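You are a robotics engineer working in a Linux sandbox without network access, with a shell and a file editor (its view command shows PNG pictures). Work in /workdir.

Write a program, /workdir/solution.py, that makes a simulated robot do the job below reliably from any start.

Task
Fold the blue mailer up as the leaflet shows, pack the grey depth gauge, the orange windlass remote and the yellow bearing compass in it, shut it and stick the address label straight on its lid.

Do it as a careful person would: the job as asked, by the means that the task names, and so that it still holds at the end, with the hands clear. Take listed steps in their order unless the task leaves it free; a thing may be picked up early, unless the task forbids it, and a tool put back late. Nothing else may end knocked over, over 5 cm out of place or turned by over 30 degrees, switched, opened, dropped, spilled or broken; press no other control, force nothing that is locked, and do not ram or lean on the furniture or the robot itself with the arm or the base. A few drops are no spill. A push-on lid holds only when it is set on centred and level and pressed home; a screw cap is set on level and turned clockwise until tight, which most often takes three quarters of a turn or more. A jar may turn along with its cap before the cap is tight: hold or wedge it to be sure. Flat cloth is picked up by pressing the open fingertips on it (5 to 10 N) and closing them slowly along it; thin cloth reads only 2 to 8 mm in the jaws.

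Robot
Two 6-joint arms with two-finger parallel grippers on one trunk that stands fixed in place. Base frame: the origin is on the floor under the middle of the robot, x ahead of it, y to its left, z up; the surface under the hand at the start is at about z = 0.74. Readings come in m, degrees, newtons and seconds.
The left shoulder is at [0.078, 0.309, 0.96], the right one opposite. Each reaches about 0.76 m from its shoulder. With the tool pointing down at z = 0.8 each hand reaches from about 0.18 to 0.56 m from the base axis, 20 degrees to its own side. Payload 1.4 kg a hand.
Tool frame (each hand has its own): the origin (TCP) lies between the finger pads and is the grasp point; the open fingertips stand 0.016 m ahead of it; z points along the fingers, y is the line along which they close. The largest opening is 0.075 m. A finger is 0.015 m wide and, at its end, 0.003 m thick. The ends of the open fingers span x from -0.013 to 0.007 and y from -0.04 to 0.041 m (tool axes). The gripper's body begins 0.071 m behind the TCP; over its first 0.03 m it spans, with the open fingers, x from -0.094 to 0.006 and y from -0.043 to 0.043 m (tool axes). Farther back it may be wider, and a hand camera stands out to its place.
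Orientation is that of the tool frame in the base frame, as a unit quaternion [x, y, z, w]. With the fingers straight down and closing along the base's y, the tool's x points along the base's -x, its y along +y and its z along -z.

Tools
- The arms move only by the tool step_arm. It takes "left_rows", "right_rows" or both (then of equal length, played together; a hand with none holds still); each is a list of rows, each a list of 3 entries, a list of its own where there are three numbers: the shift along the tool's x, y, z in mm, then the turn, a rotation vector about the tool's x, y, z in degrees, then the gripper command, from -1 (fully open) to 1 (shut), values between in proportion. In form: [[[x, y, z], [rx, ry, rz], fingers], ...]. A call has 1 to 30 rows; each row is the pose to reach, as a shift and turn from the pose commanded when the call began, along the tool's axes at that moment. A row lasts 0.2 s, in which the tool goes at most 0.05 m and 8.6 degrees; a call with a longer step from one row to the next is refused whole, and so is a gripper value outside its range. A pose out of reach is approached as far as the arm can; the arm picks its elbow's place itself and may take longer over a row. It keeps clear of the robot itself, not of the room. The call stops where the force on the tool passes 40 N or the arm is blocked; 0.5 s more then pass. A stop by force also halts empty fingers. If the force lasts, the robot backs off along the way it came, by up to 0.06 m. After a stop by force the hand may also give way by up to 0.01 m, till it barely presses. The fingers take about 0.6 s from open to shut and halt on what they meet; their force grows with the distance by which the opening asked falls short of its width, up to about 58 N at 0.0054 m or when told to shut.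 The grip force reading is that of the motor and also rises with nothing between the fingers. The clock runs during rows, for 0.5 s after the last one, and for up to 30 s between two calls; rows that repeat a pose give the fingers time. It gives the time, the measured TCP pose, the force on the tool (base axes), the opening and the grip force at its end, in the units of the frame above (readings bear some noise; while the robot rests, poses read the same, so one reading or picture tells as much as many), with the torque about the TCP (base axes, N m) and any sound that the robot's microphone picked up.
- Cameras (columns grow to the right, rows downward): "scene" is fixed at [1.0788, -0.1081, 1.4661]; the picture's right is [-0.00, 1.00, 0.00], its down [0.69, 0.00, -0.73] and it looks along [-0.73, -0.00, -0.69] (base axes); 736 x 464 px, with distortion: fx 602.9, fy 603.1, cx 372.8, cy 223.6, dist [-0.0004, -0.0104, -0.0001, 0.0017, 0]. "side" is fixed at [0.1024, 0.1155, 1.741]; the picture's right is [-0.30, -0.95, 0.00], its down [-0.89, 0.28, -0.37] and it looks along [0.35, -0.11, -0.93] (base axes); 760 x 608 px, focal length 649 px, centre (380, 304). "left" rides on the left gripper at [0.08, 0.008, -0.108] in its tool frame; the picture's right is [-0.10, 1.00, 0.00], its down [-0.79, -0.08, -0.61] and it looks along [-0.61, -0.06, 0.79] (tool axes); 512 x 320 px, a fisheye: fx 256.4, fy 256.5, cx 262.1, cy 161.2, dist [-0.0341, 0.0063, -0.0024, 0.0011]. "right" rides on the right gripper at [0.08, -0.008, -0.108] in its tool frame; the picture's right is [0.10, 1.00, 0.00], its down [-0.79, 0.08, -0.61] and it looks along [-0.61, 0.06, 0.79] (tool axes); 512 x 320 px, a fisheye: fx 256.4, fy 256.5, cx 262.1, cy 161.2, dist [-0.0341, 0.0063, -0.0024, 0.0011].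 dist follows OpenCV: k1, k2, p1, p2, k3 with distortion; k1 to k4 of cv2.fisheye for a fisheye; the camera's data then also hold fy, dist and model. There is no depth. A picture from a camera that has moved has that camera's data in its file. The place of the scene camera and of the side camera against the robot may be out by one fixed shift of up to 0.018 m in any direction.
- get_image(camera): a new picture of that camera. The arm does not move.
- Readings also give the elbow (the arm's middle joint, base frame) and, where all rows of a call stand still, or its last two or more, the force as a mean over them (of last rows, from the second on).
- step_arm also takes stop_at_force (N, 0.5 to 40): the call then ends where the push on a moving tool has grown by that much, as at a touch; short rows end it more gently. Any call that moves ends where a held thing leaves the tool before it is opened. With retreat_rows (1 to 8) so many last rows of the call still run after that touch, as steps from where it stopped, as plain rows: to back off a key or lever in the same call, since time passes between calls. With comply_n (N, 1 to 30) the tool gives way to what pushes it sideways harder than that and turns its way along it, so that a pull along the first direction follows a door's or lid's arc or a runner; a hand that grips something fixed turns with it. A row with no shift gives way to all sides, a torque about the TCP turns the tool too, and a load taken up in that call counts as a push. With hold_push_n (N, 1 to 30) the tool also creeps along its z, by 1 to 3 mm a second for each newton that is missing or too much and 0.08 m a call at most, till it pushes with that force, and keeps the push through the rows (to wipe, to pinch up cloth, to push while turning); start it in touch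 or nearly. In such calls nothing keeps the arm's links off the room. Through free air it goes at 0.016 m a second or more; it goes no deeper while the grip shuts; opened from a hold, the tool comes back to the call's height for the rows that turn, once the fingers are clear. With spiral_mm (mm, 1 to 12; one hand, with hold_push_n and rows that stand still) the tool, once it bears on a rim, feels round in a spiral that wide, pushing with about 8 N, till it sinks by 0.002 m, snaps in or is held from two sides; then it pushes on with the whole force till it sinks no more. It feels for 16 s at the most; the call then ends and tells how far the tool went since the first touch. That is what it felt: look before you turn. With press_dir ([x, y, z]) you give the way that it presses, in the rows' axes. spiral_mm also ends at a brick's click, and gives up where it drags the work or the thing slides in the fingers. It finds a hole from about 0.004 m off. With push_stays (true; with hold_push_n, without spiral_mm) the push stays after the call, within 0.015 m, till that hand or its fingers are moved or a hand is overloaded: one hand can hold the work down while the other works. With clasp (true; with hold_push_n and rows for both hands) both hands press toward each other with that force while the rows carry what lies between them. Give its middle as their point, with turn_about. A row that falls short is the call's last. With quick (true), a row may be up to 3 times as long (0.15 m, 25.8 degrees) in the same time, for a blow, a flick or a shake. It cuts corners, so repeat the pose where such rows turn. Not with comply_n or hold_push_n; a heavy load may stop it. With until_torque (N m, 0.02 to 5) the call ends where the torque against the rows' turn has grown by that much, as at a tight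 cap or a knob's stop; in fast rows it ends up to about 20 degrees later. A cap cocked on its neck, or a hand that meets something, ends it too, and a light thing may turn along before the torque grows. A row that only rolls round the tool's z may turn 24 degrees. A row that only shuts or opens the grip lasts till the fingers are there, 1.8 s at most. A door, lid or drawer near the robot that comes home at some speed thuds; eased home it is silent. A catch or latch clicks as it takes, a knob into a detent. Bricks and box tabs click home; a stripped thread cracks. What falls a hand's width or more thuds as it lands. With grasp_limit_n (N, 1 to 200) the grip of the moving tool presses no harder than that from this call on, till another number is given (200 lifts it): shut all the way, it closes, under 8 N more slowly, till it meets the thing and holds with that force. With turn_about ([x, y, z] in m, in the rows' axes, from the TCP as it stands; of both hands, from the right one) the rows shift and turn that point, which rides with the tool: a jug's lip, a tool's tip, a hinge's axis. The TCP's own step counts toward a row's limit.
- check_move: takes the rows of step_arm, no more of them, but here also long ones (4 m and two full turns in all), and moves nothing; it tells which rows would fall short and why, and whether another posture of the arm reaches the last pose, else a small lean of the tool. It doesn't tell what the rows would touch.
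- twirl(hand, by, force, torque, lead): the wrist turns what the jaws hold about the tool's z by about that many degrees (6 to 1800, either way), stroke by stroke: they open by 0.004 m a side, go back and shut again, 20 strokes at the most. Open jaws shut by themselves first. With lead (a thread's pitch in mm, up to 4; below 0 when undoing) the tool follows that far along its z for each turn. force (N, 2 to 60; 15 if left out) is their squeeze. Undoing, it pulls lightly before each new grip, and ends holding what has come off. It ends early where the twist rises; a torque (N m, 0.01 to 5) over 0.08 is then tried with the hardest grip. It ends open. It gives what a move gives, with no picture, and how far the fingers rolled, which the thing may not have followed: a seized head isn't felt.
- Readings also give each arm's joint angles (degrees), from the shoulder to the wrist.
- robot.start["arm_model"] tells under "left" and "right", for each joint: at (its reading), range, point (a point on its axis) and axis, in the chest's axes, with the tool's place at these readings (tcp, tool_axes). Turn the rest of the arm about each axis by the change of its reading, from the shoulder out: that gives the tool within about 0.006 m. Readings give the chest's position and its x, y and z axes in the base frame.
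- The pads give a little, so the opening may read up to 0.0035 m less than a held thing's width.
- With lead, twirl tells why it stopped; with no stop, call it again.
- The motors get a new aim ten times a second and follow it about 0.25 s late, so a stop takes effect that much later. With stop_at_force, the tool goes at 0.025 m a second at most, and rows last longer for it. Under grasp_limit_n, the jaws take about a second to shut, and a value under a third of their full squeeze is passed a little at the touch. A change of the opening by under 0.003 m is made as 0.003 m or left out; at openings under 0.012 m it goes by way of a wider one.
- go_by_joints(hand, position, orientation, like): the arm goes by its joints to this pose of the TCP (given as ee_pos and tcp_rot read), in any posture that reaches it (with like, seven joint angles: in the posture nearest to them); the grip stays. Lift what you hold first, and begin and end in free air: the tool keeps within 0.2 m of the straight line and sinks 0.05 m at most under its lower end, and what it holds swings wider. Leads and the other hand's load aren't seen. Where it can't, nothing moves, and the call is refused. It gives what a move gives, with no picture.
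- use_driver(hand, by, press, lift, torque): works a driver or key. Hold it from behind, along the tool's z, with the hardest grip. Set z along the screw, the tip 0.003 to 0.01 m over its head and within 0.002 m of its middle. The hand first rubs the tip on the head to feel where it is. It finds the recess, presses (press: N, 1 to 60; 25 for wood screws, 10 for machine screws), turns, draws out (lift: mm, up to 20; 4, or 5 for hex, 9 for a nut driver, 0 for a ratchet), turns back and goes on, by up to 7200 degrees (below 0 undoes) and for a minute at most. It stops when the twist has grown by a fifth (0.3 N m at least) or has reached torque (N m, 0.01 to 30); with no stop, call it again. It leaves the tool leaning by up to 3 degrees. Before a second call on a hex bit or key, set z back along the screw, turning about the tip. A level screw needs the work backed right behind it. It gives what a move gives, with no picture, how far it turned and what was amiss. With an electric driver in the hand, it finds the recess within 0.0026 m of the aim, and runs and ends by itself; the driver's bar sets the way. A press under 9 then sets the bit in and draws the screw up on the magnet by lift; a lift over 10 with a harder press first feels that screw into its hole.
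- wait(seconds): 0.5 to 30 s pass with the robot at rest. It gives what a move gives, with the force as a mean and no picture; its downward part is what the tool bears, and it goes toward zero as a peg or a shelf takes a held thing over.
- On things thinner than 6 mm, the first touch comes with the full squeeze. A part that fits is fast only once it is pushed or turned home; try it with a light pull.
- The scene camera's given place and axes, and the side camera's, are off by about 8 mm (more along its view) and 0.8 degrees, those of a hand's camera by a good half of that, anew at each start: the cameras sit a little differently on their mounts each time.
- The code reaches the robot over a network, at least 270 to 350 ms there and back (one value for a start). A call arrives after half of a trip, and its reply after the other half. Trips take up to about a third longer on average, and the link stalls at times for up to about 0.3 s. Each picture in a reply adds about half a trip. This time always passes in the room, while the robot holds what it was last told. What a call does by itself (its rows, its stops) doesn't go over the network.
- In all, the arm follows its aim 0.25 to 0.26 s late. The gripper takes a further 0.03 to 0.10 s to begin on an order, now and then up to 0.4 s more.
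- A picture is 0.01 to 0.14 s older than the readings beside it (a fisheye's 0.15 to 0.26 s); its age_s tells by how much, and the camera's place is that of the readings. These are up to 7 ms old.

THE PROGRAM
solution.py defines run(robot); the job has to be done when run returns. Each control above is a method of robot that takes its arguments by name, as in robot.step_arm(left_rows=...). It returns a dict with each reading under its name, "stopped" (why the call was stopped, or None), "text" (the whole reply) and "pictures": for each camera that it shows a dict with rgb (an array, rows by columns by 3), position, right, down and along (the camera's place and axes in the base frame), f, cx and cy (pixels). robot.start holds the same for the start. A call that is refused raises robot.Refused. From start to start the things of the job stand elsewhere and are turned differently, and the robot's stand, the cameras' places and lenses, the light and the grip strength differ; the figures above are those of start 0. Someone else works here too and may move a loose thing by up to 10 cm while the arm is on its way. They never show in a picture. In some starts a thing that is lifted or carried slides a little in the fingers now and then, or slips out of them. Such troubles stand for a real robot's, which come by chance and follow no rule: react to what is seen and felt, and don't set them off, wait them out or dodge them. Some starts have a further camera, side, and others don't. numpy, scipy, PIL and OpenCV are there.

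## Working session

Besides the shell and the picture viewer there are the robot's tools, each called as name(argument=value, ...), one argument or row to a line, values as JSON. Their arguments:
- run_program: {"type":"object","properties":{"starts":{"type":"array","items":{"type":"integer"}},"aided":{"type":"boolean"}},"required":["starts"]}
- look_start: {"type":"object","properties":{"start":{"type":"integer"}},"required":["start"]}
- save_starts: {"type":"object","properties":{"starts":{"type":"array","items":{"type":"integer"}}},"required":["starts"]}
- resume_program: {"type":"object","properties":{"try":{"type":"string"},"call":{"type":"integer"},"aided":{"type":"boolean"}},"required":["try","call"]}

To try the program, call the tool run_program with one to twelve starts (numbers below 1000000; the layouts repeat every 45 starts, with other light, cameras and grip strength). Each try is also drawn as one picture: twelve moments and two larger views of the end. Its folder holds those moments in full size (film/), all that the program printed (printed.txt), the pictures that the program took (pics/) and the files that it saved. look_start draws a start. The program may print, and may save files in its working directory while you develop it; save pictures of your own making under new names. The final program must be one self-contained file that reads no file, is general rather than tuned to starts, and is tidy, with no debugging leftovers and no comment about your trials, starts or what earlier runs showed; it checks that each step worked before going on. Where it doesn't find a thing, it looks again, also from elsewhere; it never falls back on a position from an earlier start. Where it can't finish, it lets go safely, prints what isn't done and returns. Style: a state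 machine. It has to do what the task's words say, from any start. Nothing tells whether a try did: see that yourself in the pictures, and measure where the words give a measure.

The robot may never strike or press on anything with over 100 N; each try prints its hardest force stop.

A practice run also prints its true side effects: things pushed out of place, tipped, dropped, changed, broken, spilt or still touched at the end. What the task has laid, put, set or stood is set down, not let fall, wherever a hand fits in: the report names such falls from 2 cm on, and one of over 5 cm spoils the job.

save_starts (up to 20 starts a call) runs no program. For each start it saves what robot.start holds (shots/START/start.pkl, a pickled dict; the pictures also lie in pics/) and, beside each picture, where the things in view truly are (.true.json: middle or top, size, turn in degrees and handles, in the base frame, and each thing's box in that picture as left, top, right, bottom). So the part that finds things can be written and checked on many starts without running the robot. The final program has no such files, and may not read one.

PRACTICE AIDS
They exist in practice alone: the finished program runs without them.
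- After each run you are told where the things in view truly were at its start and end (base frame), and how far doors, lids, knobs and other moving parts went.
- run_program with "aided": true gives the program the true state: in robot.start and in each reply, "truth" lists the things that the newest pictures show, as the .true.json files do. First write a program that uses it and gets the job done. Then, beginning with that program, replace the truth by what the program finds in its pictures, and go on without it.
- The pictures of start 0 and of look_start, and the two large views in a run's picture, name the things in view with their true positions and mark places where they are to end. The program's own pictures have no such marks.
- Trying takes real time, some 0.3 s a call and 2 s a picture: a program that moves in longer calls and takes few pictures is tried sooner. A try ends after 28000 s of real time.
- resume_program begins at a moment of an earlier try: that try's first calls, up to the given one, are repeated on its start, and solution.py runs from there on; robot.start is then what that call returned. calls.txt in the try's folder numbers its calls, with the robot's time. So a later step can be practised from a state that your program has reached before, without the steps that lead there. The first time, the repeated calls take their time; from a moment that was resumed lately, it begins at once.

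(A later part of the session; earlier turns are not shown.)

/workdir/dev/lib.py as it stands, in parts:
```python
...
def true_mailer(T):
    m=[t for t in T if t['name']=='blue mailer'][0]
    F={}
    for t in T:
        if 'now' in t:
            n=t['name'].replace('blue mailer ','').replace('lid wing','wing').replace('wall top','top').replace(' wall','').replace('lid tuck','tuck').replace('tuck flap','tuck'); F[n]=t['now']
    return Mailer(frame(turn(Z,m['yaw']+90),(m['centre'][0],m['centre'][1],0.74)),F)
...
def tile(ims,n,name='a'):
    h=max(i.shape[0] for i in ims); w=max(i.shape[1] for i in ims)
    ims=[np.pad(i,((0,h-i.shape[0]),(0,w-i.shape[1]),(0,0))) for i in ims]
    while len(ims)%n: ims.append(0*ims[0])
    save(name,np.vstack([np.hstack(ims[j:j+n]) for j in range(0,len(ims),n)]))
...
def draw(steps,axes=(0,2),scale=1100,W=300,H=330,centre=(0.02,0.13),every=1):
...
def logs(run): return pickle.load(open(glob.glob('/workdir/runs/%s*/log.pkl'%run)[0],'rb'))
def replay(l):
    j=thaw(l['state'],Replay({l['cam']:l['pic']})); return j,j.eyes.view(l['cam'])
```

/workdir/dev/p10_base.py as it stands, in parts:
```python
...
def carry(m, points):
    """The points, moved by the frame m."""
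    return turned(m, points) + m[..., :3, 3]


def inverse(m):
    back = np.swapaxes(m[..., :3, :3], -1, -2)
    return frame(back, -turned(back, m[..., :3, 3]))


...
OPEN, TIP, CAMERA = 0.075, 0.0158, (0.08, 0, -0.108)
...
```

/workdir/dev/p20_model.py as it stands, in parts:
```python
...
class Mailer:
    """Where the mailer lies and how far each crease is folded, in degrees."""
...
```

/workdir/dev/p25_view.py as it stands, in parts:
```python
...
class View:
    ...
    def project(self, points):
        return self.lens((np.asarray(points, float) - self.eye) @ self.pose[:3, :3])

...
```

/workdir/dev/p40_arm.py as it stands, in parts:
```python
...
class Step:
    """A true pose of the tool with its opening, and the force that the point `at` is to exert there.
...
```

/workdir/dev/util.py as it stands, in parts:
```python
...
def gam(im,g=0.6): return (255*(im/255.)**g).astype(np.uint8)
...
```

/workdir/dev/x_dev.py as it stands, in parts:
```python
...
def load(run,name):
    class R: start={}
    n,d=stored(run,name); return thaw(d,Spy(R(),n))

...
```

```bash
cd /workdir/dev; cat p55_flap.py p56_lid.py p57_pack.py
```

```text
# ---------------------------------------------------------------- ways to fold a flap
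# Each of these builds a manoeuvre from a few numbers, or a stack of manoeuvres from arrays of them.

FINGER_RIM = np.array([(x, side * np.interp(-z, (-0.016, 0, 0.03, 0.055), (0.0025, 0.004, 0.012, 0.022)), z)
                       for z in np.arange(TIP, -0.05, -0.003) for x in (0.007, z - 0.021) for side in (1, -1)])
CREASE_MOMENTS = (0.75, 1.05)


def depth_inside(name, points, way=None):
    """How far points of the flat blank lie inside a panel, or how far it is from them to its outline along a way."""
    bounds = BOUNDS[NAMES.index(name)]
    bounds = bounds[size(bounds[:, :2]) > 0]
    depths = bounds[:, 2] - points[..., :2] @ bounds[:, :2].T
    if way is not None:
        depths = depths / np.maximum(way[..., :2] @ bounds[:, :2].T, 0.01)
    return depths.min(-1)


class Flap:
    """A panel's own frame: x runs out from its crease, y along the crease, z out of its inner face."""

    def __init__(self, mailer, name):
        _, point, axis, outline = PANELS[name]
        self.flat = frame(np.array([cross(Z, axis), -axis, Z]).T, point)
        self.frame, self.name = mailer.panel(name) @ self.flat, name
        self.axes, self.run = self.frame[:3, :3], -axis.sum()
        own = (outline - point[:2]) @ self.flat[:2, :2]
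        self.length, self.moment = own[:, 0].max(), CREASE_MOMENTS[abs(axis).argmax()] * np.ptp(own[:, 1])

    def point(self, along, out, up=0.0):
        """along is the blank's u or v, whichever runs along the crease."""
        return carry(self.frame, vector(out, self.run * along, up))

    def folding(self, degrees):
        """The motion of the flap when it is folded further."""
        return hinge(self.frame[:3, 3], -self.axes[:, 1], degrees)

    def inside(self, along, out, way=None):
        return depth_inside(self.name, carry(self.flat, vector(out, self.run * along, 0)),
                            None if way is None else turned(self.flat, way))


def corner(lean):
    """The x of the fingertip's corner that leads when the tool leans about its y."""
    return 0.0005 - 0.0055 * np.tanh(lean / 3)


def sign(x):
    return np.where(x < 0, -1.0, 1.0)


def backed_off(pose, distance):
    return pose @ shift(0, 0, -distance)


def edge_pinch(mailer, name, along, flip, lean, top):
    """Lifts a flap by top degrees: one fingertip bears down on its crease while the other squeezes its edge."""
    flap, flip, press, rest = Flap(mailer.folded({name: 0}), name), sign(flip), 17, mailer.folds[name]
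    span = flap.length * math.cos(math.radians(rest)) + 0.004
    touch = [n for n in NAMES if CARRIED[NAMES.index(n), NAMES.index(name)]]

    def step(angle=0, out=0.0, tilt=0, height=0.0, force=0.0, share=0.0, told=None, card=None, opening=span):
        rotation = flap.axes @ turn(Y, math.degrees(CARD / span) + tilt) @ leaning(-90 * flip, 0, lean)
        foot = flap.point(along, opening - 0.005 + out, height - CARD / 2)
        pose = flap.folding(angle) @ tool_at(rotation, foot, vector(corner(lean), flip * opening / 2, TIP))
        at = carry(pose, vector(corner(lean), flip * opening * (share - 0.5), TIP))
        return Step(pose, opening, -force * Z, at, card, touch, told)

    if rest < 3:
        hover = step(0, 0.005, 3, 0.015, card=mailer)
        land = [step(0, 0.005, 3), step(0, 0.005, 3, 0, 2, 1), step(0, -0.001, 3, 0, 0.5, 1), step(force=3, share=0.5),
                step(force=press, share=0.15, card=mailer)]
    else:
        wide = min(span + 0.01, OPEN)
        hover = step(height=0.015 + flap.length * math.sin(math.radians(rest)), card=mailer, opening=wide)
        land = [step(0, 0, -2, 0.002, opening=wide), step(0, 0, -2, 0.002, press, card=mailer, opening=wide)]
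    return Manoeuvre(
        liking=top / 60 - (lean / 50) ** 2, hover=[hover], land=land,
        squeeze=[step(force=press, share=0.15 * (rest < 3), told=span / 2)] * 3,
        lift=[step(top * k / 12, force=press, told=span / 2, card=mailer if k % 6 == 0 else None) for k in range(1, 13)],
        leave=[step(top, force=press / 2, told=OPEN), step(top, told=OPEN, card=mailer),
               step(top, height=0.035 + 0.6 * flap.length * math.sin(math.radians(rest)), told=OPEN, card=mailer)])


def springs_to(top):
    """Where a crease comes to rest after it was held at top degrees for a while."""
    return 0.59 * top - 4


def bending(mailer, *legs):
    """The mailer's states on the way through these folds, each with the share of its full moment that each crease has."""
    rest, most, now, states = dict(mailer.folds), dict(mailer.folds), mailer.folds, []
    for leg in legs:
        count = 1 + int(max(abs(angle - now[name]) for name, angle in leg.items()) / 24)
        for share in np.arange(1, count + 1) / count:
            state = mailer.folded(now | {name: now[name] + share * (angle - now[name]) for name, angle in leg.items()})
            state.efforts = {}
            for name, angle in state.folds.items():
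                most[name] = max(most[name], angle)
                rest[name] = min(max(rest[name], springs_to(most[name])), angle)
                state.efforts[name] = (angle - rest[name]) / max(most[name] - rest[name], 30)
            states.append(state)
        now = states[-1].folds
    return states


def crank(mailer, name, creases, fold, ease, press, along, out, slant, flip, gap=0.022):
    """Takes a flap by its faces and leads it through the states of fold and of ease, bearing down meanwhile.

    creases are those that bend, from the flap inward; the last one takes the downward push.
    """
    first, touch, heading = Flap(mailer, name), [name], turn(Z, slant)
    depth = np.clip(first.inside(along, out, heading[..., 0]), 0, 0.06)
    held = tool_at(heading @ turn(Y, 90) @ leaning(90 * sign(flip)), vector(out, first.run * along, 0))

    def step(state, loaded=True, opening=CARD, told=0, back=0.0):
        pose = Flap(state, name).frame @ backed_off(held, back)
        if not loaded:
            return Step(pose, opening, card=state, touch=touch, told=told)
        outer, root = Flap(state, creases[0]), Flap(state, creases[-1])
        at, foot = (f.point((pose[..., :3, 3] - f.frame[:3, 3]) @ f.axes[:, 1] * f.run, 0) for f in (outer, root))
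        own, inner = (state.efforts[f.name] * f.moment for f in (outer, root))
        down = -press * max(state.efforts.values()) * Z
        return Step(pose, opening, (inner - own) / root.length * root.axes[:, 2] + down, at, state, touch, told,
                    cross(foot - at, down) - own * outer.axes[:, 1])

    last = (fold + ease)[-1]
    return Manoeuvre(
        margins=[(first.inside(along, out) - 0.008) / 0.005, (0.045 - depth) / 0.015],
        hover=[Step(first.frame @ backed_off(held, depth + 0.014), gap, card=mailer)],
        enter=[step(mailer, False, gap, gap)], shut=[Step(first.frame @ held, CARD, told=0)] * 2,
        fold=[step(state) for state in fold], ease=[step(state) for state in ease],
        leave=[step(last, False, gap, gap, back) for back in (0, 0, depth + 0.016)])


def bearing(flap, rotation, along, depth, clear=0.0):
    """The pose in which the shut fingers bear on a flap's edge or outer face, where they touch, and a margin."""
    local = flap.axes.T @ rotation
    past = local[..., 2, 2] < 0
    down = unit(vector(np.where(past, local[..., 0, 2], -1), 0, local[..., 2, 2] * past))
    away = vector(np.maximum(-down[..., 2], 1e-3), 0, np.minimum(down[..., 0], -0.05))
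    tip = vector(flap.length, flap.run * along, 0) + scaled(down, depth)
    rim = (FINGER_RIM - (0, 0, TIP)) @ np.swapaxes(local, -1, -2) + tip[..., None, :]
    needed = np.minimum((-CARD / 2 - rim[..., 2]) / away[..., 2:], (flap.length - rim[..., 0]) / away[..., :1]).max(-1)
    pose = flap.frame @ tool_at(local, tip + scaled(away, needed + clear))
    contact = flap.point(along, flap.length - depth * np.clip(local[..., 2, 2] * 4, 0, 1))
    return pose, contact, np.minimum((-away[..., 2] - 0.3) / 0.35, (0.02 - needed) / 0.008)


def crease_force(state, name, crease, contact):
    """The force at a point of a panel that just bends a crease."""
    flap, root = Flap(state, name), Flap(state, crease)
    lever = (contact - root.frame[:3, 3]) @ flap.axes[:, 0]
    return scaled(flap.axes[:, 2], root.moment / np.maximum(lever, 0.02))


def push(states, name, along, depth, *angles):
    """Folds a flap through the states with the shut fingers; angles are those of the tool at the start and end."""
    begin, end, touch, margins = np.array(angles[:3]), np.array(angles[3:]), [name], []
    folds = [state.folds[name] for state in states]

    def step(state, clear=0.0, effort=0.0):
        share = (state.folds[name] - folds[0]) / (max(folds) - folds[0])
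        rotation = states[0].place[:3, :3] @ leaning(*(begin + share * (end - begin)))
        pose, contact, margin = bearing(Flap(state, name), rotation, along, depth, clear)
        margins.append(margin)
        return Step(pose, 0, effort * crease_force(state, name, name, contact), contact, state, touch)

    enter, leave = step(states[0], 0.006), step(states[-1], 0.008)
    fold = [step(state, 0, min(1, (state.folds[name] - folds[0]) / 28)) for state in states[:-1]]
    ease = [step(state, 0, (state.folds[name] - folds[-1]) / (max(folds) - folds[-1]))
            for state in states[-3::-1] if state.folds[name] > folds[-1]]
    return Manoeuvre(
        margins=[np.min(margins, 0)], liking=-(abs(end - begin).sum(0) / 300) ** 2,
        hover=[Step(backed_off(enter.pose, depth + 0.014), 0, card=states[0], touch=touch)], enter=[enter], fold=fold,
        leave=ease + [leave, Step(backed_off(leave.pose, depth + 0.016), 0, card=states[-1], touch=touch)])


def roll(mailer, side, along, depth, yaw, first_tilt, first_lean, lean, seat):
    """Raises a side wall by its inner wall, rolls that over the ears and presses its tabs home with the palm."""
    outer, top, inner = touch = [side + part for part in (' outer', ' top', ' inner')]
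    flip, margins, base = SIDE[side], [], Flap(mailer.folded({outer: 0}), outer)
    rest, out, tilt = np.array([mailer.folds[name] for name in touch]), 0.04, 26

    def state(folds):
        return mailer.folded(dict(zip(touch, np.maximum(folds, rest))))

    def raising(folds, share, effort, clear=0.0):
        card = state(folds)
        rotation = (base.axes @ turn(Y, first_tilt + share * (tilt - first_tilt))
                    @ leaning(-90 * flip + yaw * (1 - share), 0, first_lean + share * (lean - first_lean)))
        flap = Flap(card, inner)
        pose, contact, margin = bearing(flap, rotation, along, depth + share * (flap.length - out - depth), clear)
        margins.append(margin)
        return Step(pose, 0, effort * crease_force(card, inner, outer, contact), contact, card, touch)

    def rolling(folds, tilt, opening=None, crease=inner, told=None):
        card = state(folds)
        rotation = base.axes @ turn(Y, tilt) @ leaning(-90 * flip, 0, lean)
        contact = Flap(card, inner).point(along, out, -CARD / 2 - 0.0015)
        force = crease_force(card, inner, crease, contact)
        if opening is None:
            opening = (CARD / 2 - (contact - base.frame[:3, 3]) @ base.axes[:, 0]) / math.cos(math.radians(tilt)) - 0.0015
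            force = force * Z
        pose = tool_at(rotation, contact, vector(corner(lean), -flip * (opening / 2 + 0.0015), TIP))
        return Step(pose, opening, force, contact, card, touch, told)

    def seating(above, force=0.0, cant=0.0, opening=0.016, card=None):
        ridge = base.point(seat, -0.0034, 0.0685 + above)
        pose = tool_at(base.axes @ turn(Y, -cant) @ leaning(-90 * flip, 0, -46), ridge, (0.006, 0, -0.071))
        return Step(pose, opening, -force * Z, ridge, card, touch)

    enter, home = raising((0, 0, 0), 0, 0, 0.006), state((90, 90, 90))
    lift = [raising(folds, share, effort) for folds, share, effort in (
        ((0, 0, 0), 0, 0), ((7, 3, rest[2] + 4), 0.1, 0.7), ((18, 6, rest[2] + 8), 0.25, 1), ((32, 8, 28), 0.5, 1),
        ((48, 8, 30), 0.8, 1), ((64, 8, 30), 1, 1))]
    return Manoeuvre(
        margins=[np.min(margins, 0)], liking=-((lean + 25) / 60) ** 2 - (yaw / 90) ** 2,
        hover=[Step(backed_off(enter.pose, depth + 0.014), 0, card=mailer, touch=touch)], enter=[enter], lift=lift,
        spread=[rolling((66, 8, 30), tilt, opening, outer) for opening in np.linspace(0, OPEN, 6)],
        stand=[rolling(folds, tilt, OPEN, outer) for folds in ((80, 8, 30), (90, 10, 36), (90, 10, 48))],
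        over=[rolling((90, 10, 62), tilt, OPEN), rolling((90, 10, 76), tilt, 0.064), rolling((90, 10, 88), tilt)],
        down=[rolling(folds, less) for folds, less in (((90, 10, 102), 22), ((90, 14, 116), 17), ((90, 26, 122), 11),
                                                        ((90, 42, 122), 4))],
        lean=[seating(0.014, card=home), seating(0.01, 0, 7)],
        seat=[seating(0.003, 4, 8), seating(0, 12, 8), seating(0, 20, 8, card=home)],
        rock=[step for cant in (13, 15, 17, 17) for step in (seating(0, 22, 5, 0.021), seating(0, 22, 5), seating(0, 22, cant))],
        leave=[seating(0.006), seating(0.006, opening=0.024), seating(0.075, opening=0.024, card=home)])


def bear_down(states, panels, u, v, yaw, lean, opening=0.04, press=15):
    """Holds the mailer down with both fingertips on one of its flat panels."""
    place = states[0].place
    pose = place @ tool_at(leaning(yaw, 0, lean), vector(u, v, CARD), vector(corner(lean), 0, TIP))
    across = turned(turn(Z, yaw), Y)[..., :2] * (opening / 2 + 0.002)
    tips = vector(u, v) + np.array([across, -across])
    inside = np.max([depth_inside(name, tips).min(0) for name in panels], 0)
    return Manoeuvre(
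        margins=[(inside - 0.003) / 0.006],
        hover=[Step(shift(0, 0, 0.025) @ pose, opening, card=states[0])],
        land=[Step(pose, opening), Step(pose, opening, -press * Z)],
        stay=[Step(pose, opening, -press * Z, card=state, touch=panels) for state in states],
        leave=[Step(pose, opening), Step(shift(0, 0, 0.025) @ pose, opening, card=states[-1])])


def wall_grip(mailer, places, side, along, depth, lean, flip, press=12):
    """Takes the mailer by a finished side wall, carries it through the places and holds it down at the last."""
    touch, thick = [side + part for part in (' outer', ' top', ' inner', ' front ear', ' back ear')], 0.0095
    held = tool_at(leaning(90 + 90 * sign(flip), 0, lean), vector(along, SIDE[side] * 0.1, 0.07 - depth))
    last = Mailer(places[-1], mailer.folds)

    def step(card, opening=thick, told=0, up=0.0, down=0.0):
        return Step(card.place @ shift(0, 0, up) @ held, opening, -down * Z, None, card, touch, told)

    return Manoeuvre(
        margins=[(0.05 - abs(along)) / 0.01], liking=-(lean / 60) ** 2,
        hover=[step(mailer, 0.03, 0.03, depth + 0.02)], enter=[step(mailer, 0.03, 0.03)], shut=[step(mailer)] * 2,
        carry=[step(Mailer(place, mailer.folds)) for place in places], stay=[step(last, down=press)],
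        leave=[step(last), step(last, 0.03, 0.03), step(last, 0.03, 0.03), step(last, 0.03, 0.03, depth + 0.02)])


# ---------------------------------------------------------------- ways to close the lid

def squeeze(states, name, along, out, lean, cant, flip):
    """Folds one of the lid's flaps far over with one fingertip while the other finger lies behind the lid."""
    flip, touch, base = sign(flip), [name, 'lid'], Flap(states[0].folded({name: 0}), name)
    local = turn(Y, cant) @ turn(Z, lean) @ turn(Y, 90) @ leaning(90 * flip)
    lead = 0.0005 - 0.0055 * np.tanh(local[..., 0, 0] * 20)
    foot = Flap(states[0], 'lid').frame[:3, 3]

    def step(state, clear=0.0, wider=0.0):
        flap, angle = Flap(state, name), state.folds[name]
        contact = flap.point(along, out, -CARD / 2 - clear)
        height = (contact - base.frame[:3, 3]) @ base.axes[:, 2]
        opening = np.maximum((height + CARD / 2 + 0.002) / abs(local[..., 2, 1]) - 0.003 * (angle < 90), 0.006) + wider
        side = flip * (opening / 2 + 0.003 * (angle < 90) - wider / 2)
        pose = tool_at(base.axes @ local, contact, vector(lead, side, TIP))
        way = unit(foot - contact - scaled(Flap(state, 'lid').axes[:, 1], (foot - contact) @ Flap(state, 'lid').axes[:, 1]))
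        force = state.efforts[name] * flap.moment / out * math.sin(math.radians(angle)) * (clear == 0)
        return Step(pose, opening, scaled(way if name == 'tuck' else -base.axes[:, 0], force), contact, state, touch)

    first, last = states[0], states[-1]
    first.efforts = {name: 0}
    free = step(last, 0.001, 0.014)
    return Manoeuvre(
        margins=[(Flap(first, name).inside(along, out) - 0.008) / 0.005], liking=-(cant / 40) ** 2,
        hover=[step(first, 0.022)], enter=[step(first, 0.005)], fold=[step(state) for state in states[1:-1]],
        leave=[step(last), free, Step(backed_off(free.pose, 0.06), free.opening, card=last, touch=touch)])


def shut(mailer, along, back, first_tilt, last_tilt, lean, flip):
    """Shuts the lid with one finger while the other leads the tuck in behind the front wall."""
    flip, touch, margins, rest = sign(flip), ['lid', 'tuck'], [], mailer.folds['lid']

    def step(angle, tuck=0.0, effort=1.0, clear=0.0, down=0.0):
        state = mailer.folded({'lid': angle, 'tuck': max(tuck, mailer.folds['tuck'])})
        lid, flap = Flap(state, 'lid'), Flap(state, 'tuck')
        tilt = (first_tilt + np.interp(angle, (35, 55), (0, 1)) * (last_tilt - first_tilt)
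                - np.interp(angle, (69, 90), (0, 1)) * (last_tilt + 8))
        rotation = mailer.place[:3, :3] @ turn(Y, -tilt) @ leaning(90 * flip, 0, lean)
        hooked, beyond = tilt > angle, np.interp(angle, (30, 52), (0, 1)) * (back - 0.025) + 0.025
        contact = lid.point(along, lid.length + np.where(hooked, CARD / 2, -beyond), -CARD / 2 - clear)
        across, opening = scaled(rotation[..., 1], flip), OPEN + 0 * back
        if tuck:
            gap, square = flap.point(along, 0, -CARD / 2) - contact, cross(across, flap.axes[:, 1])
            reach = -(gap * square).sum(-1) / (square @ flap.axes[:, 0])
            opening = ((gap + scaled(flap.axes[:, 0], np.minimum(reach, flap.length))) * across).sum(-1)
            margins.extend([(reach - 0.022) / 0.008, (0.046 + (69 - angle) * 0.002 - reach) / 0.008, (OPEN - opening) / 0.004])
        pose = tool_at(rotation, contact, vector(corner(lean), -flip * opening / 2, TIP - beyond * hooked))
        way = lid.axes[:, 2] - np.interp(angle, (20, 45, 70), (0.9, 0.4, 0)) * lid.axes[:, 0]
        force = scaled(way, effort * lid.moment / (lid.length - beyond * ~hooked)) - down * Z
        return Step(pose, opening, force, contact, state, touch)

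    enter = step(rest, 0, 0, 0.008)
    parts = dict(
        hover=[Step(backed_off(enter.pose, 0.04), OPEN, card=mailer, touch=touch)], enter=[enter],
        tip=[step(angle, 0, min(1, (angle - rest) / 30)) for angle in (10, 20, 30, 40, 48) if angle > rest],
        lead=[step(53, 108), step(58, 110), step(64, 110), step(69, 106)],
        press=[step(70), step(80), step(90), step(90, down=12)], leave=[step(90, 0, 0), step(90, 0, 0, 0.03)])
    return Manoeuvre([np.min(margins, 0)], -(lean / 60) ** 2 - (along / 0.1) ** 2 + first_tilt / 100, **parts)


# ---------------------------------------------------------------- ways to handle the items

SLOTS = dict(zip(ITEMS, ((0.012, 0.051), (0.006, -0.002), (0.008, -0.056))))


def item_balls(shape):
    """An item as balls in its own frame."""
    (length, width), radius = shape.half - 0.011, 0.012
    return np.array([(x, y, shape.height / 2, radius) for x in np.linspace(-length, length, 4) for y in (-width, 0, width)])


def item_grip(shape, along, lean, flip):
    """The tool's pose in the frame of an item that it holds across its width."""
    return tool_at(leaning(90 - 90 * sign(flip), 0, lean), vector(along, 0, 0.0055), vector(corner(lean), 0, TIP))


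def take(mailer, shape, place, grip, askew, tilt):
    """Takes an item up; the jaws may come down askew, and then turn it as they shut."""
    width, middle = 2 * shape.half[1], np.array([0, 0, shape.height / 2])
    slant = np.radians(askew) * (shape.turns > 1)
    chord = width / np.cos(slant) + 0.014 * abs(np.tan(slant))
    opening = np.minimum(chord + 0.016, OPEN)
    pose = place @ frame(turn(Z, askew)) @ hinge(middle, X, tilt) @ grip
    return Manoeuvre(
        margins=[(OPEN - chord) / 0.008], liking=-(slant / 0.6) ** 2 - (tilt / 15) ** 2,
        hover=[Step(backed_off(pose, 0.04), opening, card=mailer)], enter=[Step(pose, opening, card=mailer)],
        shut=[Step(pose, width, told=0)] * 2,
        lift=[Step(shift(0, 0, 0.01) @ pose, width, told=0), Step(backed_off(shift(0, 0, 0.015) @ pose, 0.03), width, card=mailer, told=0)])


def lay(mailer, shape, place, grip, cant, drop=0.09):
    """Lowers an item to its place, canted about its length, and lets it go."""
    width = 2 * shape.half[1]
    pose = place @ hinge(vector(0, -sign(cant) * shape.half[1], 0), X, cant) @ grip
    free = shift(*(mailer.place[:3, 0] * -0.005)) @ pose
    return Manoeuvre(
        liking=-(cant / 20) ** 2, hover=[Step(shift(0, 0, drop) @ free, width, card=mailer, told=0)],
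        lower=[Step(shift(0, 0, up) @ free, width, card=mailer, told=0) for up in (0.05, 0.025)]
        + [Step(shift(0, 0, 0.006) @ pose, width, told=0), Step(pose, width, -2 * Z, told=0)],
        leave=[Step(pose, width + 0.005, card=mailer)] * 2
        + [Step(shift(0, 0, up) @ free, width + 0.005, card=mailer) for up in (0.035, 0.08)])


def joined(**manoeuvres):
    return Manoeuvre([margin for m in manoeuvres.values() for margin in m.margins], sum(m.liking for m in manoeuvres.values()),
                     **{name + ' ' + part: steps for name, m in manoeuvres.items() for part, steps in m.parts.items()})
```

```bash
cd /workdir; cat runs/054_start14/printed.txt | cut -c1-230
```

```text
left before [-0.352  0.188  0.877  0.101 -1.394  0.69 ] [ 0.447 -0.135 -0.815 -0.343  1.096 -0.434]
 after [-0.044 -0.016  0.112 -0.001 -0.116  0.024]
right before [ 0.037  0.951 -0.153  0.135 -0.514  0.515] [ 0.15   0.199 -0.151 -0.272  0.175  0.534]
 after [ 0.054  0.097 -0.066  0.045 -0.082  0.046]
  look ['left', 'right', 'scene'] q 0.71 [0.394 0.031] 
  hold [ -0.034   0.022 -17.426  -0.75 ] [5.1 2.  2.  2.  2.  1.5 1.6]
  look ['left', 'scene'] q 0.73 [0.396 0.031] 
  crank right wing 110 [ 0.21   0.042 44.997  0.232] [3.1 2.  1.2 2.  2.  1.6 1.6 1.8]
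  look ['right', 'scene'] q 0.79 [0.396 0.033] 
551 top r tip [ 24.7 -78.6 148.4] op 1.9 sq 59 F [-0. -1. -1.] | LfrontE=90 Ltop=77 Rwing=110 Linner=104 Louter=90 LbackE=90 Rtop=84 front=89 | [0.409, 0.032, 0.742] 1.0 0
  look ['right', 'scene'] q 0.78 [0.397 0.032] 
555 cranked  | LfrontE=90 Ltop=77 Linner=104 Louter=90 Rwing=62 LbackE=90 front=89 Rtop=84 back=89 | [0.409, 0.032, 0.741] 1.0 0
[array([ 0.185, -0.169, -0.255,  0.234, -0.035, -0.052]), array([0., 0., 0., 0., 0., 0.])]
  squeeze right wing [ 0.19   0.04  41.184  5.37  -0.313] [1.2 2.  2.  2.  2.  1.7 2.1]
  look ['right', 'scene'] q 0.75 [0.396 0.033] 
563 sq [Rwing=87] lag 1.9 boost 0.77 r tip [ 47.6 -95.5 126.3] op 41.0 sq 0 F [-1. -1. -1.] | Rwing=90 LfrontE=90 Ltop=77 Linner=104 Louter=90 LbackE=90 Rtop=84 front=89 Rinner=96 |
565 sq [Rwing=111] lag 2.1 boost 0.86 r tip [ 46.  -79.8 126.1] op 41.0 sq 0 F [ 0. -2.  0.] | Rwing=112 LfrontE=90 Ltop=77 Linner=104 Louter=90 LbackE=90 Rtop=84 front=89 Rinner=96 |
567 sq [Rwing=134] lag 0.5 boost 1.03 r tip [ 51.4 -67.5 125.7] op 33.1 sq 0 F [-1. -1.  1.] | Rwing=134 LfrontE=90 Ltop=77 Linner=104 Louter=90 LbackE=90 Rtop=84 front=89 |
569 sq [Rwing=158] lag 1.3 boost 0.94 r tip [ 57.5 -58.1 124.5] op 20.1 sq 1 F [ 0. -2. -0.] | Rwing=155 LfrontE=90 Ltop=77 Linner=104 Louter=90 lid=-2 LbackE=90 Rtop=84 front=89 |
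  look ['right', 'scene'] q 0.77 [0.396 0.032] right wing 89/92
573 squeezed  | LfrontE=90 Ltop=77 Linner=104 Louter=90 Rwing=92 LbackE=90 front=89 Rtop=84 back=90 | [0.409, 0.032, 0.741] 1.0 0
CHECKPOINT wings1 576 t 1215.9
  hold [ -0.012   0.03  -46.     -0.433] [3.9 0.6 2.  2.  2.  0.6 3.8]
  look ['right', 'scene'] q 0.85 [0.396 0.031] right wing 89/92
  crank left wing 110 [  0.211   0.035 -37.602  -0.627] [2.3 2.  1.8 2.  2.  2.  1.8 1.6]
  look ['left', 'scene'] q 0.81 [0.397 0.03 ] right wing 89/92
600 top l tip [ 30.5  80.6 150.3] op 1.9 sq 59 F [-1.  1.  0.] | RfrontE=90 Rinner=97 Router=90 Rtop=84 Lwing=110 Ltop=75 Rwing=92 front=89 Linner=104 | [0.409, 0.032, 0.742] 1.0 0
  look ['left', 'scene'] q 0.79 [0.399 0.03 ] right wing 89/92
604 cranked  | RfrontE=90 Rinner=97 Router=90 Rtop=84 RbackE=90 Lwing=62 Rwing=92 front=90 Ltop=75 back=89 | [0.41, 0.032, 0.741] 1.0 0
  squeeze left wing [  0.192   0.042 -34.481   0.      0.36 ] [1.7 2.  2.  2.  2.  1.9 1.6]
  look ['left', 'scene'] q 0.79 [0.397 0.03 ] right wing 89/92
616 sq [Lwing=81] lag 2.6 boost 0.88 l tip [ 47.  102.9 129.5] op 42.2 sq 0 F [ 2.  2. -1.] | RfrontE=90 Lwing=81 Rinner=97 Router=90 Rtop=84 RbackE=90 Ltop=75 Rwing=92 LbackE=90 front=90 Linner=104 |
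618 sq [Lwing=100] lag 4.3 boost 0.73 l tip [ 44.1  87.1 130.9] op 46.0 sq 0 F [-0.  0.  0.] | Lwing=102 RfrontE=90 Rinner=97 Router=90 Rtop=84 RbackE=90 Ltop=75 Rwing=92 LbackE=90 front=90 |
620 sq [Lwing=119] lag 3.3 boost 0.95 l tip [ 46.1  75.3 130.4] op 41.0 sq 0 F [ 1.  1. -0.] | Lwing=118 RfrontE=90 Rinner=97 Router=90 Rtop=84 RbackE=90 Ltop=75 Rwing=92 front=90 LbackE=90 |
622 sq [Lwing=139] lag 3.1 boost 1.08 l tip [ 50.3  64.7 130.1] op 33.1 sq 0 F [-1.  2.  1.] | Lwing=136 RfrontE=90 Rinner=97 Router=90 Rtop=84 RbackE=90 Ltop=75 Rwing=92 front=90 LbackE=90 |
624 sq [Lwing=158] lag 3.1 boost 1.51 l tip [ 57.6  58.  129.4] op 19.4 sq 1 F [-1.  2.  0.] | Lwing=156 RfrontE=90 Rinner=97 Router=90 Rtop=84 RbackE=90 lid=-2 Ltop=75 Rwing=92 front=90 |
  look ['left', 'scene'] q 0.78 [0.398 0.031] left wing 95/94 right wing 89/92
628 squeezed  | RfrontE=90 Rinner=97 Router=90 Rtop=84 RbackE=90 Lwing=94 Rwing=92 front=90 Ltop=75 back=90 LbackE=90 | [0.41, 0.032, 0.741] 1.0 0
CHECKPOINT wings2 628 t 1346.3
  crank tuck 110 [ 0.08   0.023 86.373  0.75 ] [-0.1 -3.  -3.  -3.  -3.  -3.  -0.1  2.5]
  crank tuck 100 [ 0.077  0.033 85.286  0.464] [0.  2.  2.  2.  2.  0.8 0.4 2.3]
  crank tuck 90 [ 0.075  0.021 81.161  0.932] [0.7 2.  2.  2.  2.  0.7 0.9 2.2]
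  look ['left', 'scene'] q 0.84 [0.397 0.031] left wing 95/94 right wing 89/92
642 top l tip [ 42.3  74.9 186.8] op 1.9 sq 59 F [-1.  2.  1.] | RfrontE=90 Rinner=97 Router=90 Rtop=84 Lwing=94 tuck=89 Rwing=92 front=90 lid=2 Ltop=75 back=89 | [0.41, 0.032, 0.741] 1.0 0
  look ['left', 'scene'] q 0.69 [0.398 0.032] left wing 95/94 right wing 90/92 tuck 44/48
646 cranked  | RfrontE=90 Rinner=97 Router=90 Rtop=84 Lwing=94 Rwing=92 front=90 tuck=48 back=90 Ltop=75 | [0.41, 0.032, 0.741] 1.0 0
CHECKPOINT tuck1 646 t 1387.5
  squeeze tuck [ 0.01   0.04  51.009  0.    -0.447] [3.7 2.  2.  2.  2.  1.7 2.3]
  look ['left', 'scene'] q 0.80 [0.4   0.031] tuck 46/48 right wing 90/92 lid 3/1 left wing 95/94
655 sq [tuck=69 lid=3] lag 9.5 boost 0.81 l tip [ 51.2   8.4 206.7] op 36.9 sq 0 F [ 1. -0.  1.] | RfrontE=90 Rinner=97 Router=90 Rtop=84 tuck=66 lid=2 Rwing=92 front=90 Lwing=94 back=90 Ltop=75 |
657 sq [tuck=92 lid=3] lag 14.5 boost 0.89 l tip [ 53.8   6.6 195.4] op 44.1 sq 0 F [-0.  0.  5.] | RfrontE=90 Rinner=97 Router=90 Rtop=84 tuck=89 lid=2 Rwing=92 Lwing=94 front=90 back=90 Ltop=75 |
659 sq [tuck=114 lid=3] lag 20.3 boost 1.21 l tip [ 54.7   3.2 192.8] op 40.7 sq 0 F [0. 0. 7.] | RfrontE=90 Rinner=97 Router=90 Rtop=84 tuck=94 lid=2 Rwing=92 front=90 Lwing=94 back=90 Ltop=75 |
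661 sq [tuck=137 lid=3] lag 22.2 boost 1.63 l tip [ 51.7  -2.7 184.5] op 31.9 sq 0 F [-0. -0.  5.] | RfrontE=90 tuck=110 Rinner=97 Router=90 Rtop=84 Rwing=92 Lwing=94 front=90 back=90 Ltop=75 |
663 sq [tuck=160 lid=3] lag 29.2 boost 2.20 l tip [ 57.8  -3.  184. ] op 19.4 sq 3 F [-3.  2.  6.] | RfrontE=90 tuck=118 Rinner=97 Router=90 Rtop=84 lid=-2 Rwing=92 Lwing=94 front=90 back=89 Ltop=75 |
  look ['left', 'scene'] q 0.67 [0.401 0.032] right wing 90/92 left wing 95/94
667 squeezed  | RfrontE=90 Rinner=97 Router=90 Rtop=84 RbackE=90 tuck=71 Rwing=92 front=90 Lwing=94 lid=2 back=89 Ltop=75 | [0.41, 0.032, 0.741] 1.0 0
CHECKPOINT tuck2 669 t 1436.3
  shut [-0.     0.054 32.468 15.258 -2.588 -0.84 ] [1.9 2.  2.  2.  2.  0.9 1.5]
  look ['left', 'scene'] q 0.74 [0.4   0.032] right wing 89/92 left wing 95/94
681 tip [lid=10 tuck=71] lag 1.4 boost 0.92 l tip [ 26.7  -5.5 146.2] op 74.5 sq 0 F [1. 1. 1.] | tuck=70 lid=6 Rwing=92 Lwing=94 back=91 Rtop=82 Ltop=75 front=90 Rinner=97 Linner=104 |
683 tip [lid=20 tuck=71] lag 3.4 boost 1.19 l tip [  8.2  -6.7 144.4] op 74.9 sq 0 F [1. 1. 1.] | tuck=70 lid=10 Rwing=92 Lwing=94 Rtop=82 back=91 Ltop=75 front=90 Rinner=97 Linner=104 |
685 tip [lid=30 tuck=71] lag 5.9 boost 1.26 l tip [-10.   -6.9 138.6] op 74.9 sq 1 F [ 3. -0.  2.] | tuck=70 lid=19 Rwing=92 Lwing=94 Rtop=82 front=90 Ltop=75 back=91 Rinner=97 Linner=104 |
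687 tip [lid=40 tuck=71] lag 4.0 boost 1.08 l tip [-20.1  -8.  117.2] op 74.9 sq 1 F [1. 1. 2.] | tuck=70 lid=27 Rwing=92 Lwing=94 front=90 Rtop=82 Ltop=75 back=91 Rinner=97 RfrontE=90 |
689 tip [lid=48 tuck=71] lag 8.7 boost 1.23 l tip [-17.6  -8.1 110.1] op 74.9 sq 2 F [1. 2. 4.] | lid=28 tuck=70 Rwing=92 Lwing=94 front=90 Rtop=82 back=91 Ltop=75 Rinner=97 RfrontE=90 |
691 lead [lid=53 tuck=108] lag 9.2 boost 1.24 l tip [-14.5  -8.2 106.7] op 67.3 sq 2 F [1. 1. 2.] | lid=27 tuck=71 Rwing=92 Lwing=94 front=90 back=91 Rtop=82 Ltop=75 Rinner=97 Router=90 |
693 lead [lid=58 tuck=110] lag 13.4 boost 1.32 l tip [-10.6 -10.9 104.5] op 60.0 sq 4 F [ 1. -2.  5.] | lid=20 tuck=77 Rwing=92 Lwing=93 back=91 Rtop=82 front=90 Ltop=75 Rinner=97 Router=90 |
695 lead [lid=64 tuck=110] lag 17.0 boost 1.42 l tip [ -9.1 -11.5 100.8] op 57.4 sq 4 F [2. 0. 4.] | lid=18 tuck=83 Rwing=92 back=91 Lwing=93 Rtop=82 front=90 Ltop=75 Rinner=97 Router=90 |
697 lead [lid=69 tuck=106] lag 20.0 boost 1.54 l tip [-10.  -10.9  98.8] op 57.8 sq 5 F [ 1. -0.  8.] | lid=19 tuck=84 Rwing=92 back=91 Lwing=93 Rtop=82 front=90 Ltop=75 Rinner=97 Router=90 |
699 press [lid=70 tuck=71] lag 15.5 boost 1.41 l tip [-23.1 -11.2  93.4] op 74.9 sq 1 F [ 2. -1.  4.] | lid=24 tuck=82 Rwing=92 back=91 Lwing=93 front=90 Rtop=82 Ltop=75 Rinner=97 Router=90 |
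701 press [lid=80 tuck=71] lag 24.5 boost 1.94 l tip [-21.2 -10.   97.8] op 74.9 sq 2 F [1. 1. 6.] | lid=19 tuck=79 Rwing=92 Lwing=93 back=91 Rtop=82 front=90 Ltop=75 Rinner=97 Router=90 |
703 press [lid=90 tuck=71] lag 36.6 boost 2.20 l tip [-15.5  -9.8 104.3] op 74.9 sq 0 F [-1.  2. 12.] | lid=10 tuck=79 Rwing=92 Lwing=93 back=91 Rtop=82 front=90 Ltop=75 Rinner=97 Router=90 |
705 press [lid=90 tuck=71] lag 34.1 boost 1.32 l tip [-16.3 -10.3 101.4] op 74.9 sq 0 F [-0. -1. 24.] | lid=10 tuck=79 Rwing=92 Lwing=93 back=91 Rtop=82 front=90 Ltop=75 Rinner=97 Router=90 |
708 leave [lid=90 tuck=71] lag 38.2 boost 1.00 l tip [-14.3 -10.6 105.2] op 74.9 sq 0 F [ 1. -2. 12.] | lid=10 tuck=79 Rwing=92 Lwing=93 back=91 Rtop=82 front=90 Ltop=75 Rinner=97 Router=90 |
710 leave [lid=90 tuck=71] lag 17.4 boost 1.00 l tip [-27.8  -9.2 118.6] op 74.9 sq 2 F [ 2. -0.  1.] | lid=9 tuck=69 Rwing=92 Lwing=93 back=91 Rtop=82 Ltop=75 front=90 Rinner=97 Router=90 |
  look ['left', 'scene'] q 0.46 [0.354 0.03 ] lid 88/9 tuck 71/69 right wing 89/92 left wing 95/93 back 90/91
713 shut  | lid=9 tuck=69 Rwing=92 Lwing=93 back=91 Rtop=82 Ltop=75 front=90 Rinner=97 Router=90 Linner=104 | [0.37, 0.031, 0.741] 1.0 0
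CHECKPOINT shut 713 t 1494.1
[array([-0.007, -0.069,  0.006, -0.13 , -0.103, -0.008]), array([ 0.28 ,  0.158, -0.236, -0.064,  0.001, -0.061])]
```

View /workdir/runs/054_start14/film.png

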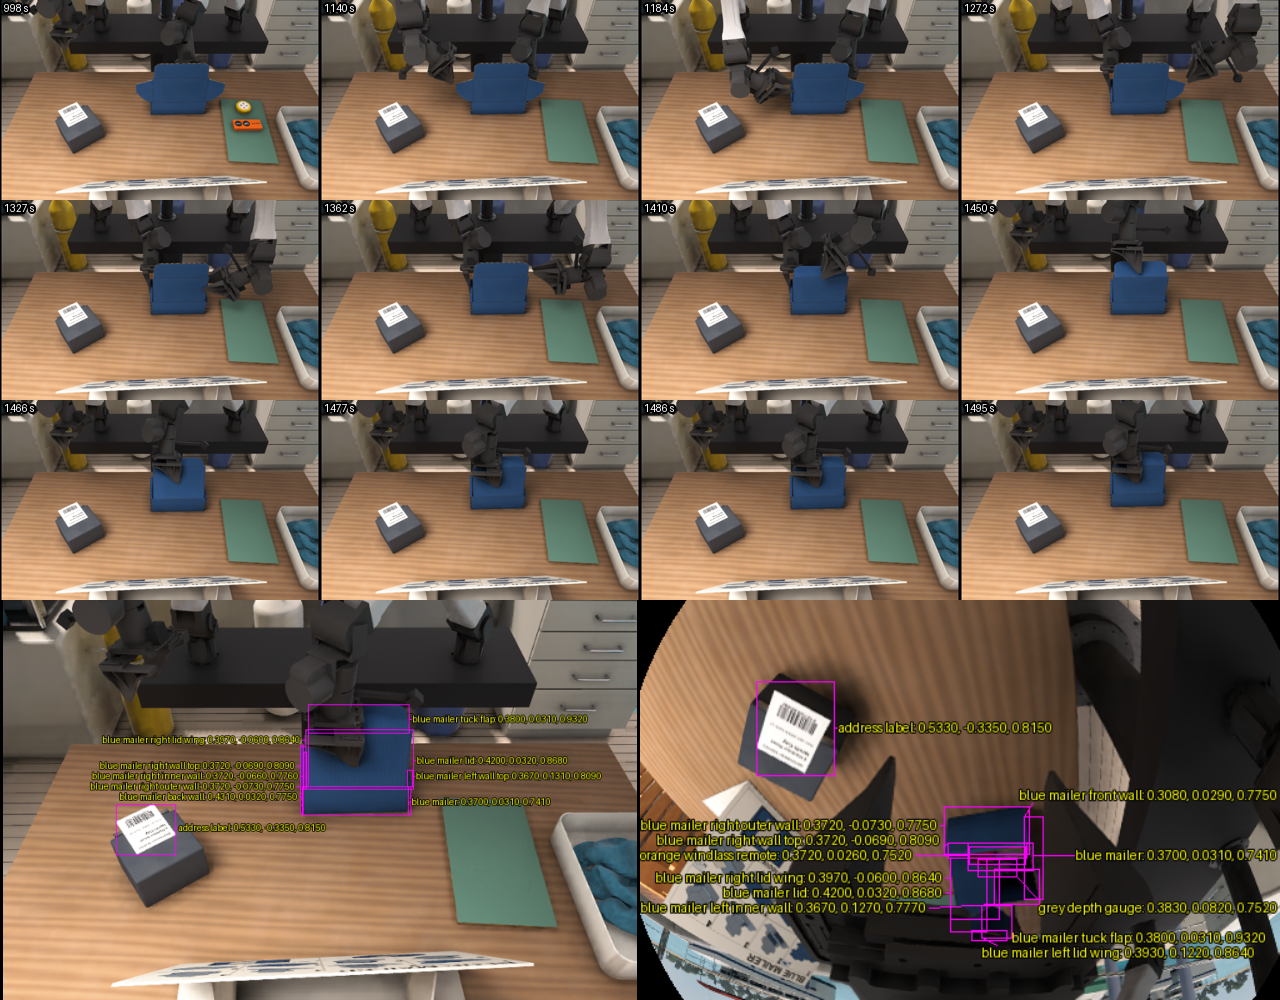

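```bash
cd /workdir/dev; cat lib.py mont.py; python - <<'E'
from lib import *
L=logs('054')
print([(l['n'],l['cam']) for l in L if 645<l['n']<670])
E
```

```text
from util import *
import time
for f in sorted(glob.glob('/workdir/dev/p[0-9][0-9]_*.py')): exec(compile(open(f).read(),f,'exec'))
def true_mailer(T):
    m=[t for t in T if t['name']=='blue mailer'][0]
    F={}
    for t in T:
        if 'now' in t:
            n=t['name'].replace('blue mailer ','').replace('lid wing','wing').replace('wall top','top').replace(' wall','').replace('lid tuck','tuck').replace('tuck flap','tuck'); F[n]=t['now']
    return Mailer(frame(turn(Z,m['yaw']+90),(m['centre'][0],m['centre'][1],0.74)),F)
def overlay(view,mailer,scale=1,im=None):
    im=cv2.resize(view.rgb,None,fx=scale,fy=scale,interpolation=cv2.INTER_CUBIC) if im is None else im
    i,p,o,b=visible_edges(view,mailer.frames())
    for a,bb in zip((view.project(p)+0.5)*scale-0.5,b): cv2.circle(im,tuple(int(v) for v in a.round()),0 if scale<2 else 1,(255,0,255) if bb else (255,255,0),-1)
    return im
def tile(ims,n,name='a'):
    h=max(i.shape[0] for i in ims); w=max(i.shape[1] for i in ims)
    ims=[np.pad(i,((0,h-i.shape[0]),(0,w-i.shape[1]),(0,0))) for i in ims]
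    while len(ims)%n: ims.append(0*ims[0])
    save(name,np.vstack([np.hstack(ims[j:j+n]) for j in range(0,len(ims),n)]))
exec(open('/workdir/dev/x_dev.py').read())
def draw(steps,axes=(0,2),scale=1100,W=300,H=330,centre=(0.02,0.13),every=1):
    ims=[]
    for s in steps[::every]:
        if s.card is None: continue
        im=np.full((H,W,3),255,np.uint8); B=inverse(s.card.place)
        px=lambda p:np.stack([(p[...,axes[0]]-centre[0])*scale+W/2,H/2-(p[...,axes[1]]-centre[1])*scale],-1).round().astype(np.int32)
        for n,m in zip(NAMES,s.card.frames()):
            o=PANELS[n][3]; cv2.polylines(im,[px(carry(B@m,vector(o[:,0],o[:,1],CARD/2)))],True,(0,0,255) if n in s.touch else(160,160,220),1)
        for b in moved_balls(B@s.pose,SHUT_HAND+scaled(JAW,s.opening)[...,None]*(0,.5,0,0)): cv2.circle(im,tuple(int(v) for v in px(b)),max(1,int(b[3]*scale)),(60,60,60),1)
        a=carry(B,s.at); cv2.line(im,tuple(int(v) for v in px(a)),tuple(int(v) for v in px(a+turned(B,s.force)*0.01)),(255,0,0),2)
        cv2.putText(im,'%.0f'%(1000*s.opening),(3,14),0,0.5,(0,0,0),1); ims.append(im)
    return ims
class Replay:
    start={}
    def __init__(s,pics): s.pics=pics
    def get_image(s,camera): return dict(pictures={camera:s.pics[camera]})
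def logs(run): return pickle.load(open(glob.glob('/workdir/runs/%s*/log.pkl'%run)[0],'rb'))
def replay(l):
    j=thaw(l['state'],Replay({l['cam']:l['pic']})); return j,j.eyes.view(l['cam'])
from util import *
import sys
d=sorted(glob.glob('../runs/%s*'%(sys.argv[3] if len(sys.argv)>3 else '')))[-1]
L=pickle.load(open(d+'/log.pkl','rb'))
L=[l for l in L if sys.argv[1]=='all' or l['cam'] in sys.argv[1].split(',')]
sel=eval('L['+sys.argv[2]+']') if ':' in sys.argv[2] else [L[int(i)] for i in sys.argv[2].split(',')]
ims=[]
for l in sel:
    im=l['pic']['rgb']
    if l['cam'] in('scene','side'):
        p=proj(l['pic'],np.array([0.39,-0.04,0.8])); x=int(np.clip(p[0]-200,0,im.shape[1]-400)); y=int(np.clip(p[1]-125,0,im.shape[0]-250)); im=im[y:y+250,x:x+400]
    im=cv2.resize(im,(512,320),interpolation=cv2.INTER_CUBIC); cv2.putText(im,'%s %s'%(l['n'],l['cam']),(5,20),0,0.6,(0,255,0),2); ims.append(im)
n=3 if len(ims)>4 else 2
while len(ims)%n: ims.append(0*ims[0])
save('a',gam(np.vstack([np.hstack(ims[j:j+n]) for j in range(0,len(ims),n)]),0.7))
[(646, 'scene'), (650, 'left'), (651, 'scene'), (655, 'scene'), (657, 'scene'), (659, 'scene'), (661, 'scene'), (663, 'scene'), (666, 'left'), (667, 'scene')]
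```

```bash
cd /workdir/dev; cat > t20.py <<'E'
from lib import *
L={l['n']:l for l in logs('054')}
ims=[];ims2=[]
for n in (655,657,659,661,663):
    l=L[n]; j,v=replay(l); a=j.arms['left']
    T=true_mailer(l['truth']); m=Mailer(j.mailer.place,j.mailer.folds|{k:x for k,x in T.folds.items() if k in('tuck','lid')})
    s=Step(a.pose,a.opening,card=m,touch=['tuck']); st=a.step
    ims+=draw([s],scale=2000,centre=(0.05,0.2)); ims2+=draw([st],scale=2000,centre=(0.05,0.2))
    print(n,(a.reading-a.goal).round(1),a.load.round(1),a.reading.round(),carry(inverse(m.place)@st.pose,(0,0,TIP))*1000,carry(inverse(m.place)@a.pose,(0,0,TIP))*1000,st.force)
    p=v.project(carry(m.place,(0.06,0,0.19))).astype(int); im=l['pic']['rgb'][max(p[1]-80,0):p[1]+85,p[0]-75:p[0]+75]; ims.append(gam(cv2.resize(im,None,fx=2,fy=2),0.6))
tile(ims[::2]+ims2+ims[1::2],5)
E
python t20.py
```

```text
655 [ 0.2  0.3 -0.1 -1.7  1.4  0.1] [0.2 0.9 0.5 0.  2.3 0.5] [-23.  22.   1.  34. -41.  60.] [ 41.411   6.683 208.216] [ 51.209   8.572 206.783] [ 0.981  0.01  -3.105]
657 [ 0.2  0.3 -0.6 -2.5  1.5  0.3] [ 0.3  1.2  0.7 -0.3  3.3  0.8] [-23.  22.   4.  30. -41.  60.] [ 38.915   6.683 192.607] [ 53.832   6.746 195.552] [ 1.631  0.016 -4.293]
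659 [ 0.4 -0.7 -1.1 -2.1 -0.2  0.3] [ 0.3  1.1  0.6 -0.3  3.   0.8] [-23.  23.   5.  27. -43.  60.] [ 41.05    6.683 177.126] [ 54.695   3.39  192.872] [ 1.56   0.015 -3.883]
661 [ 0.1 -1.3 -0.6 -2.2 -2.7 -0.2] [ 0.2  0.8  0.5 -0.1  2.2  0.5] [-23.  24.   6.  25. -45.  60.] [ 45.983   6.683 164.133] [ 51.671  -2.525 184.649] [ 1.046  0.01  -2.942]
663 [ 0.2 -2.  -0.9 -1.6 -3.3 -0.4] [0.1 0.5 0.3 0.2 1.  0.1] [-22.  25.   5.  25. -46.  60.] [ 52.944   6.683 155.663] [ 57.833  -2.88  184.098] [ 0.346  0.003 -1.533]
```

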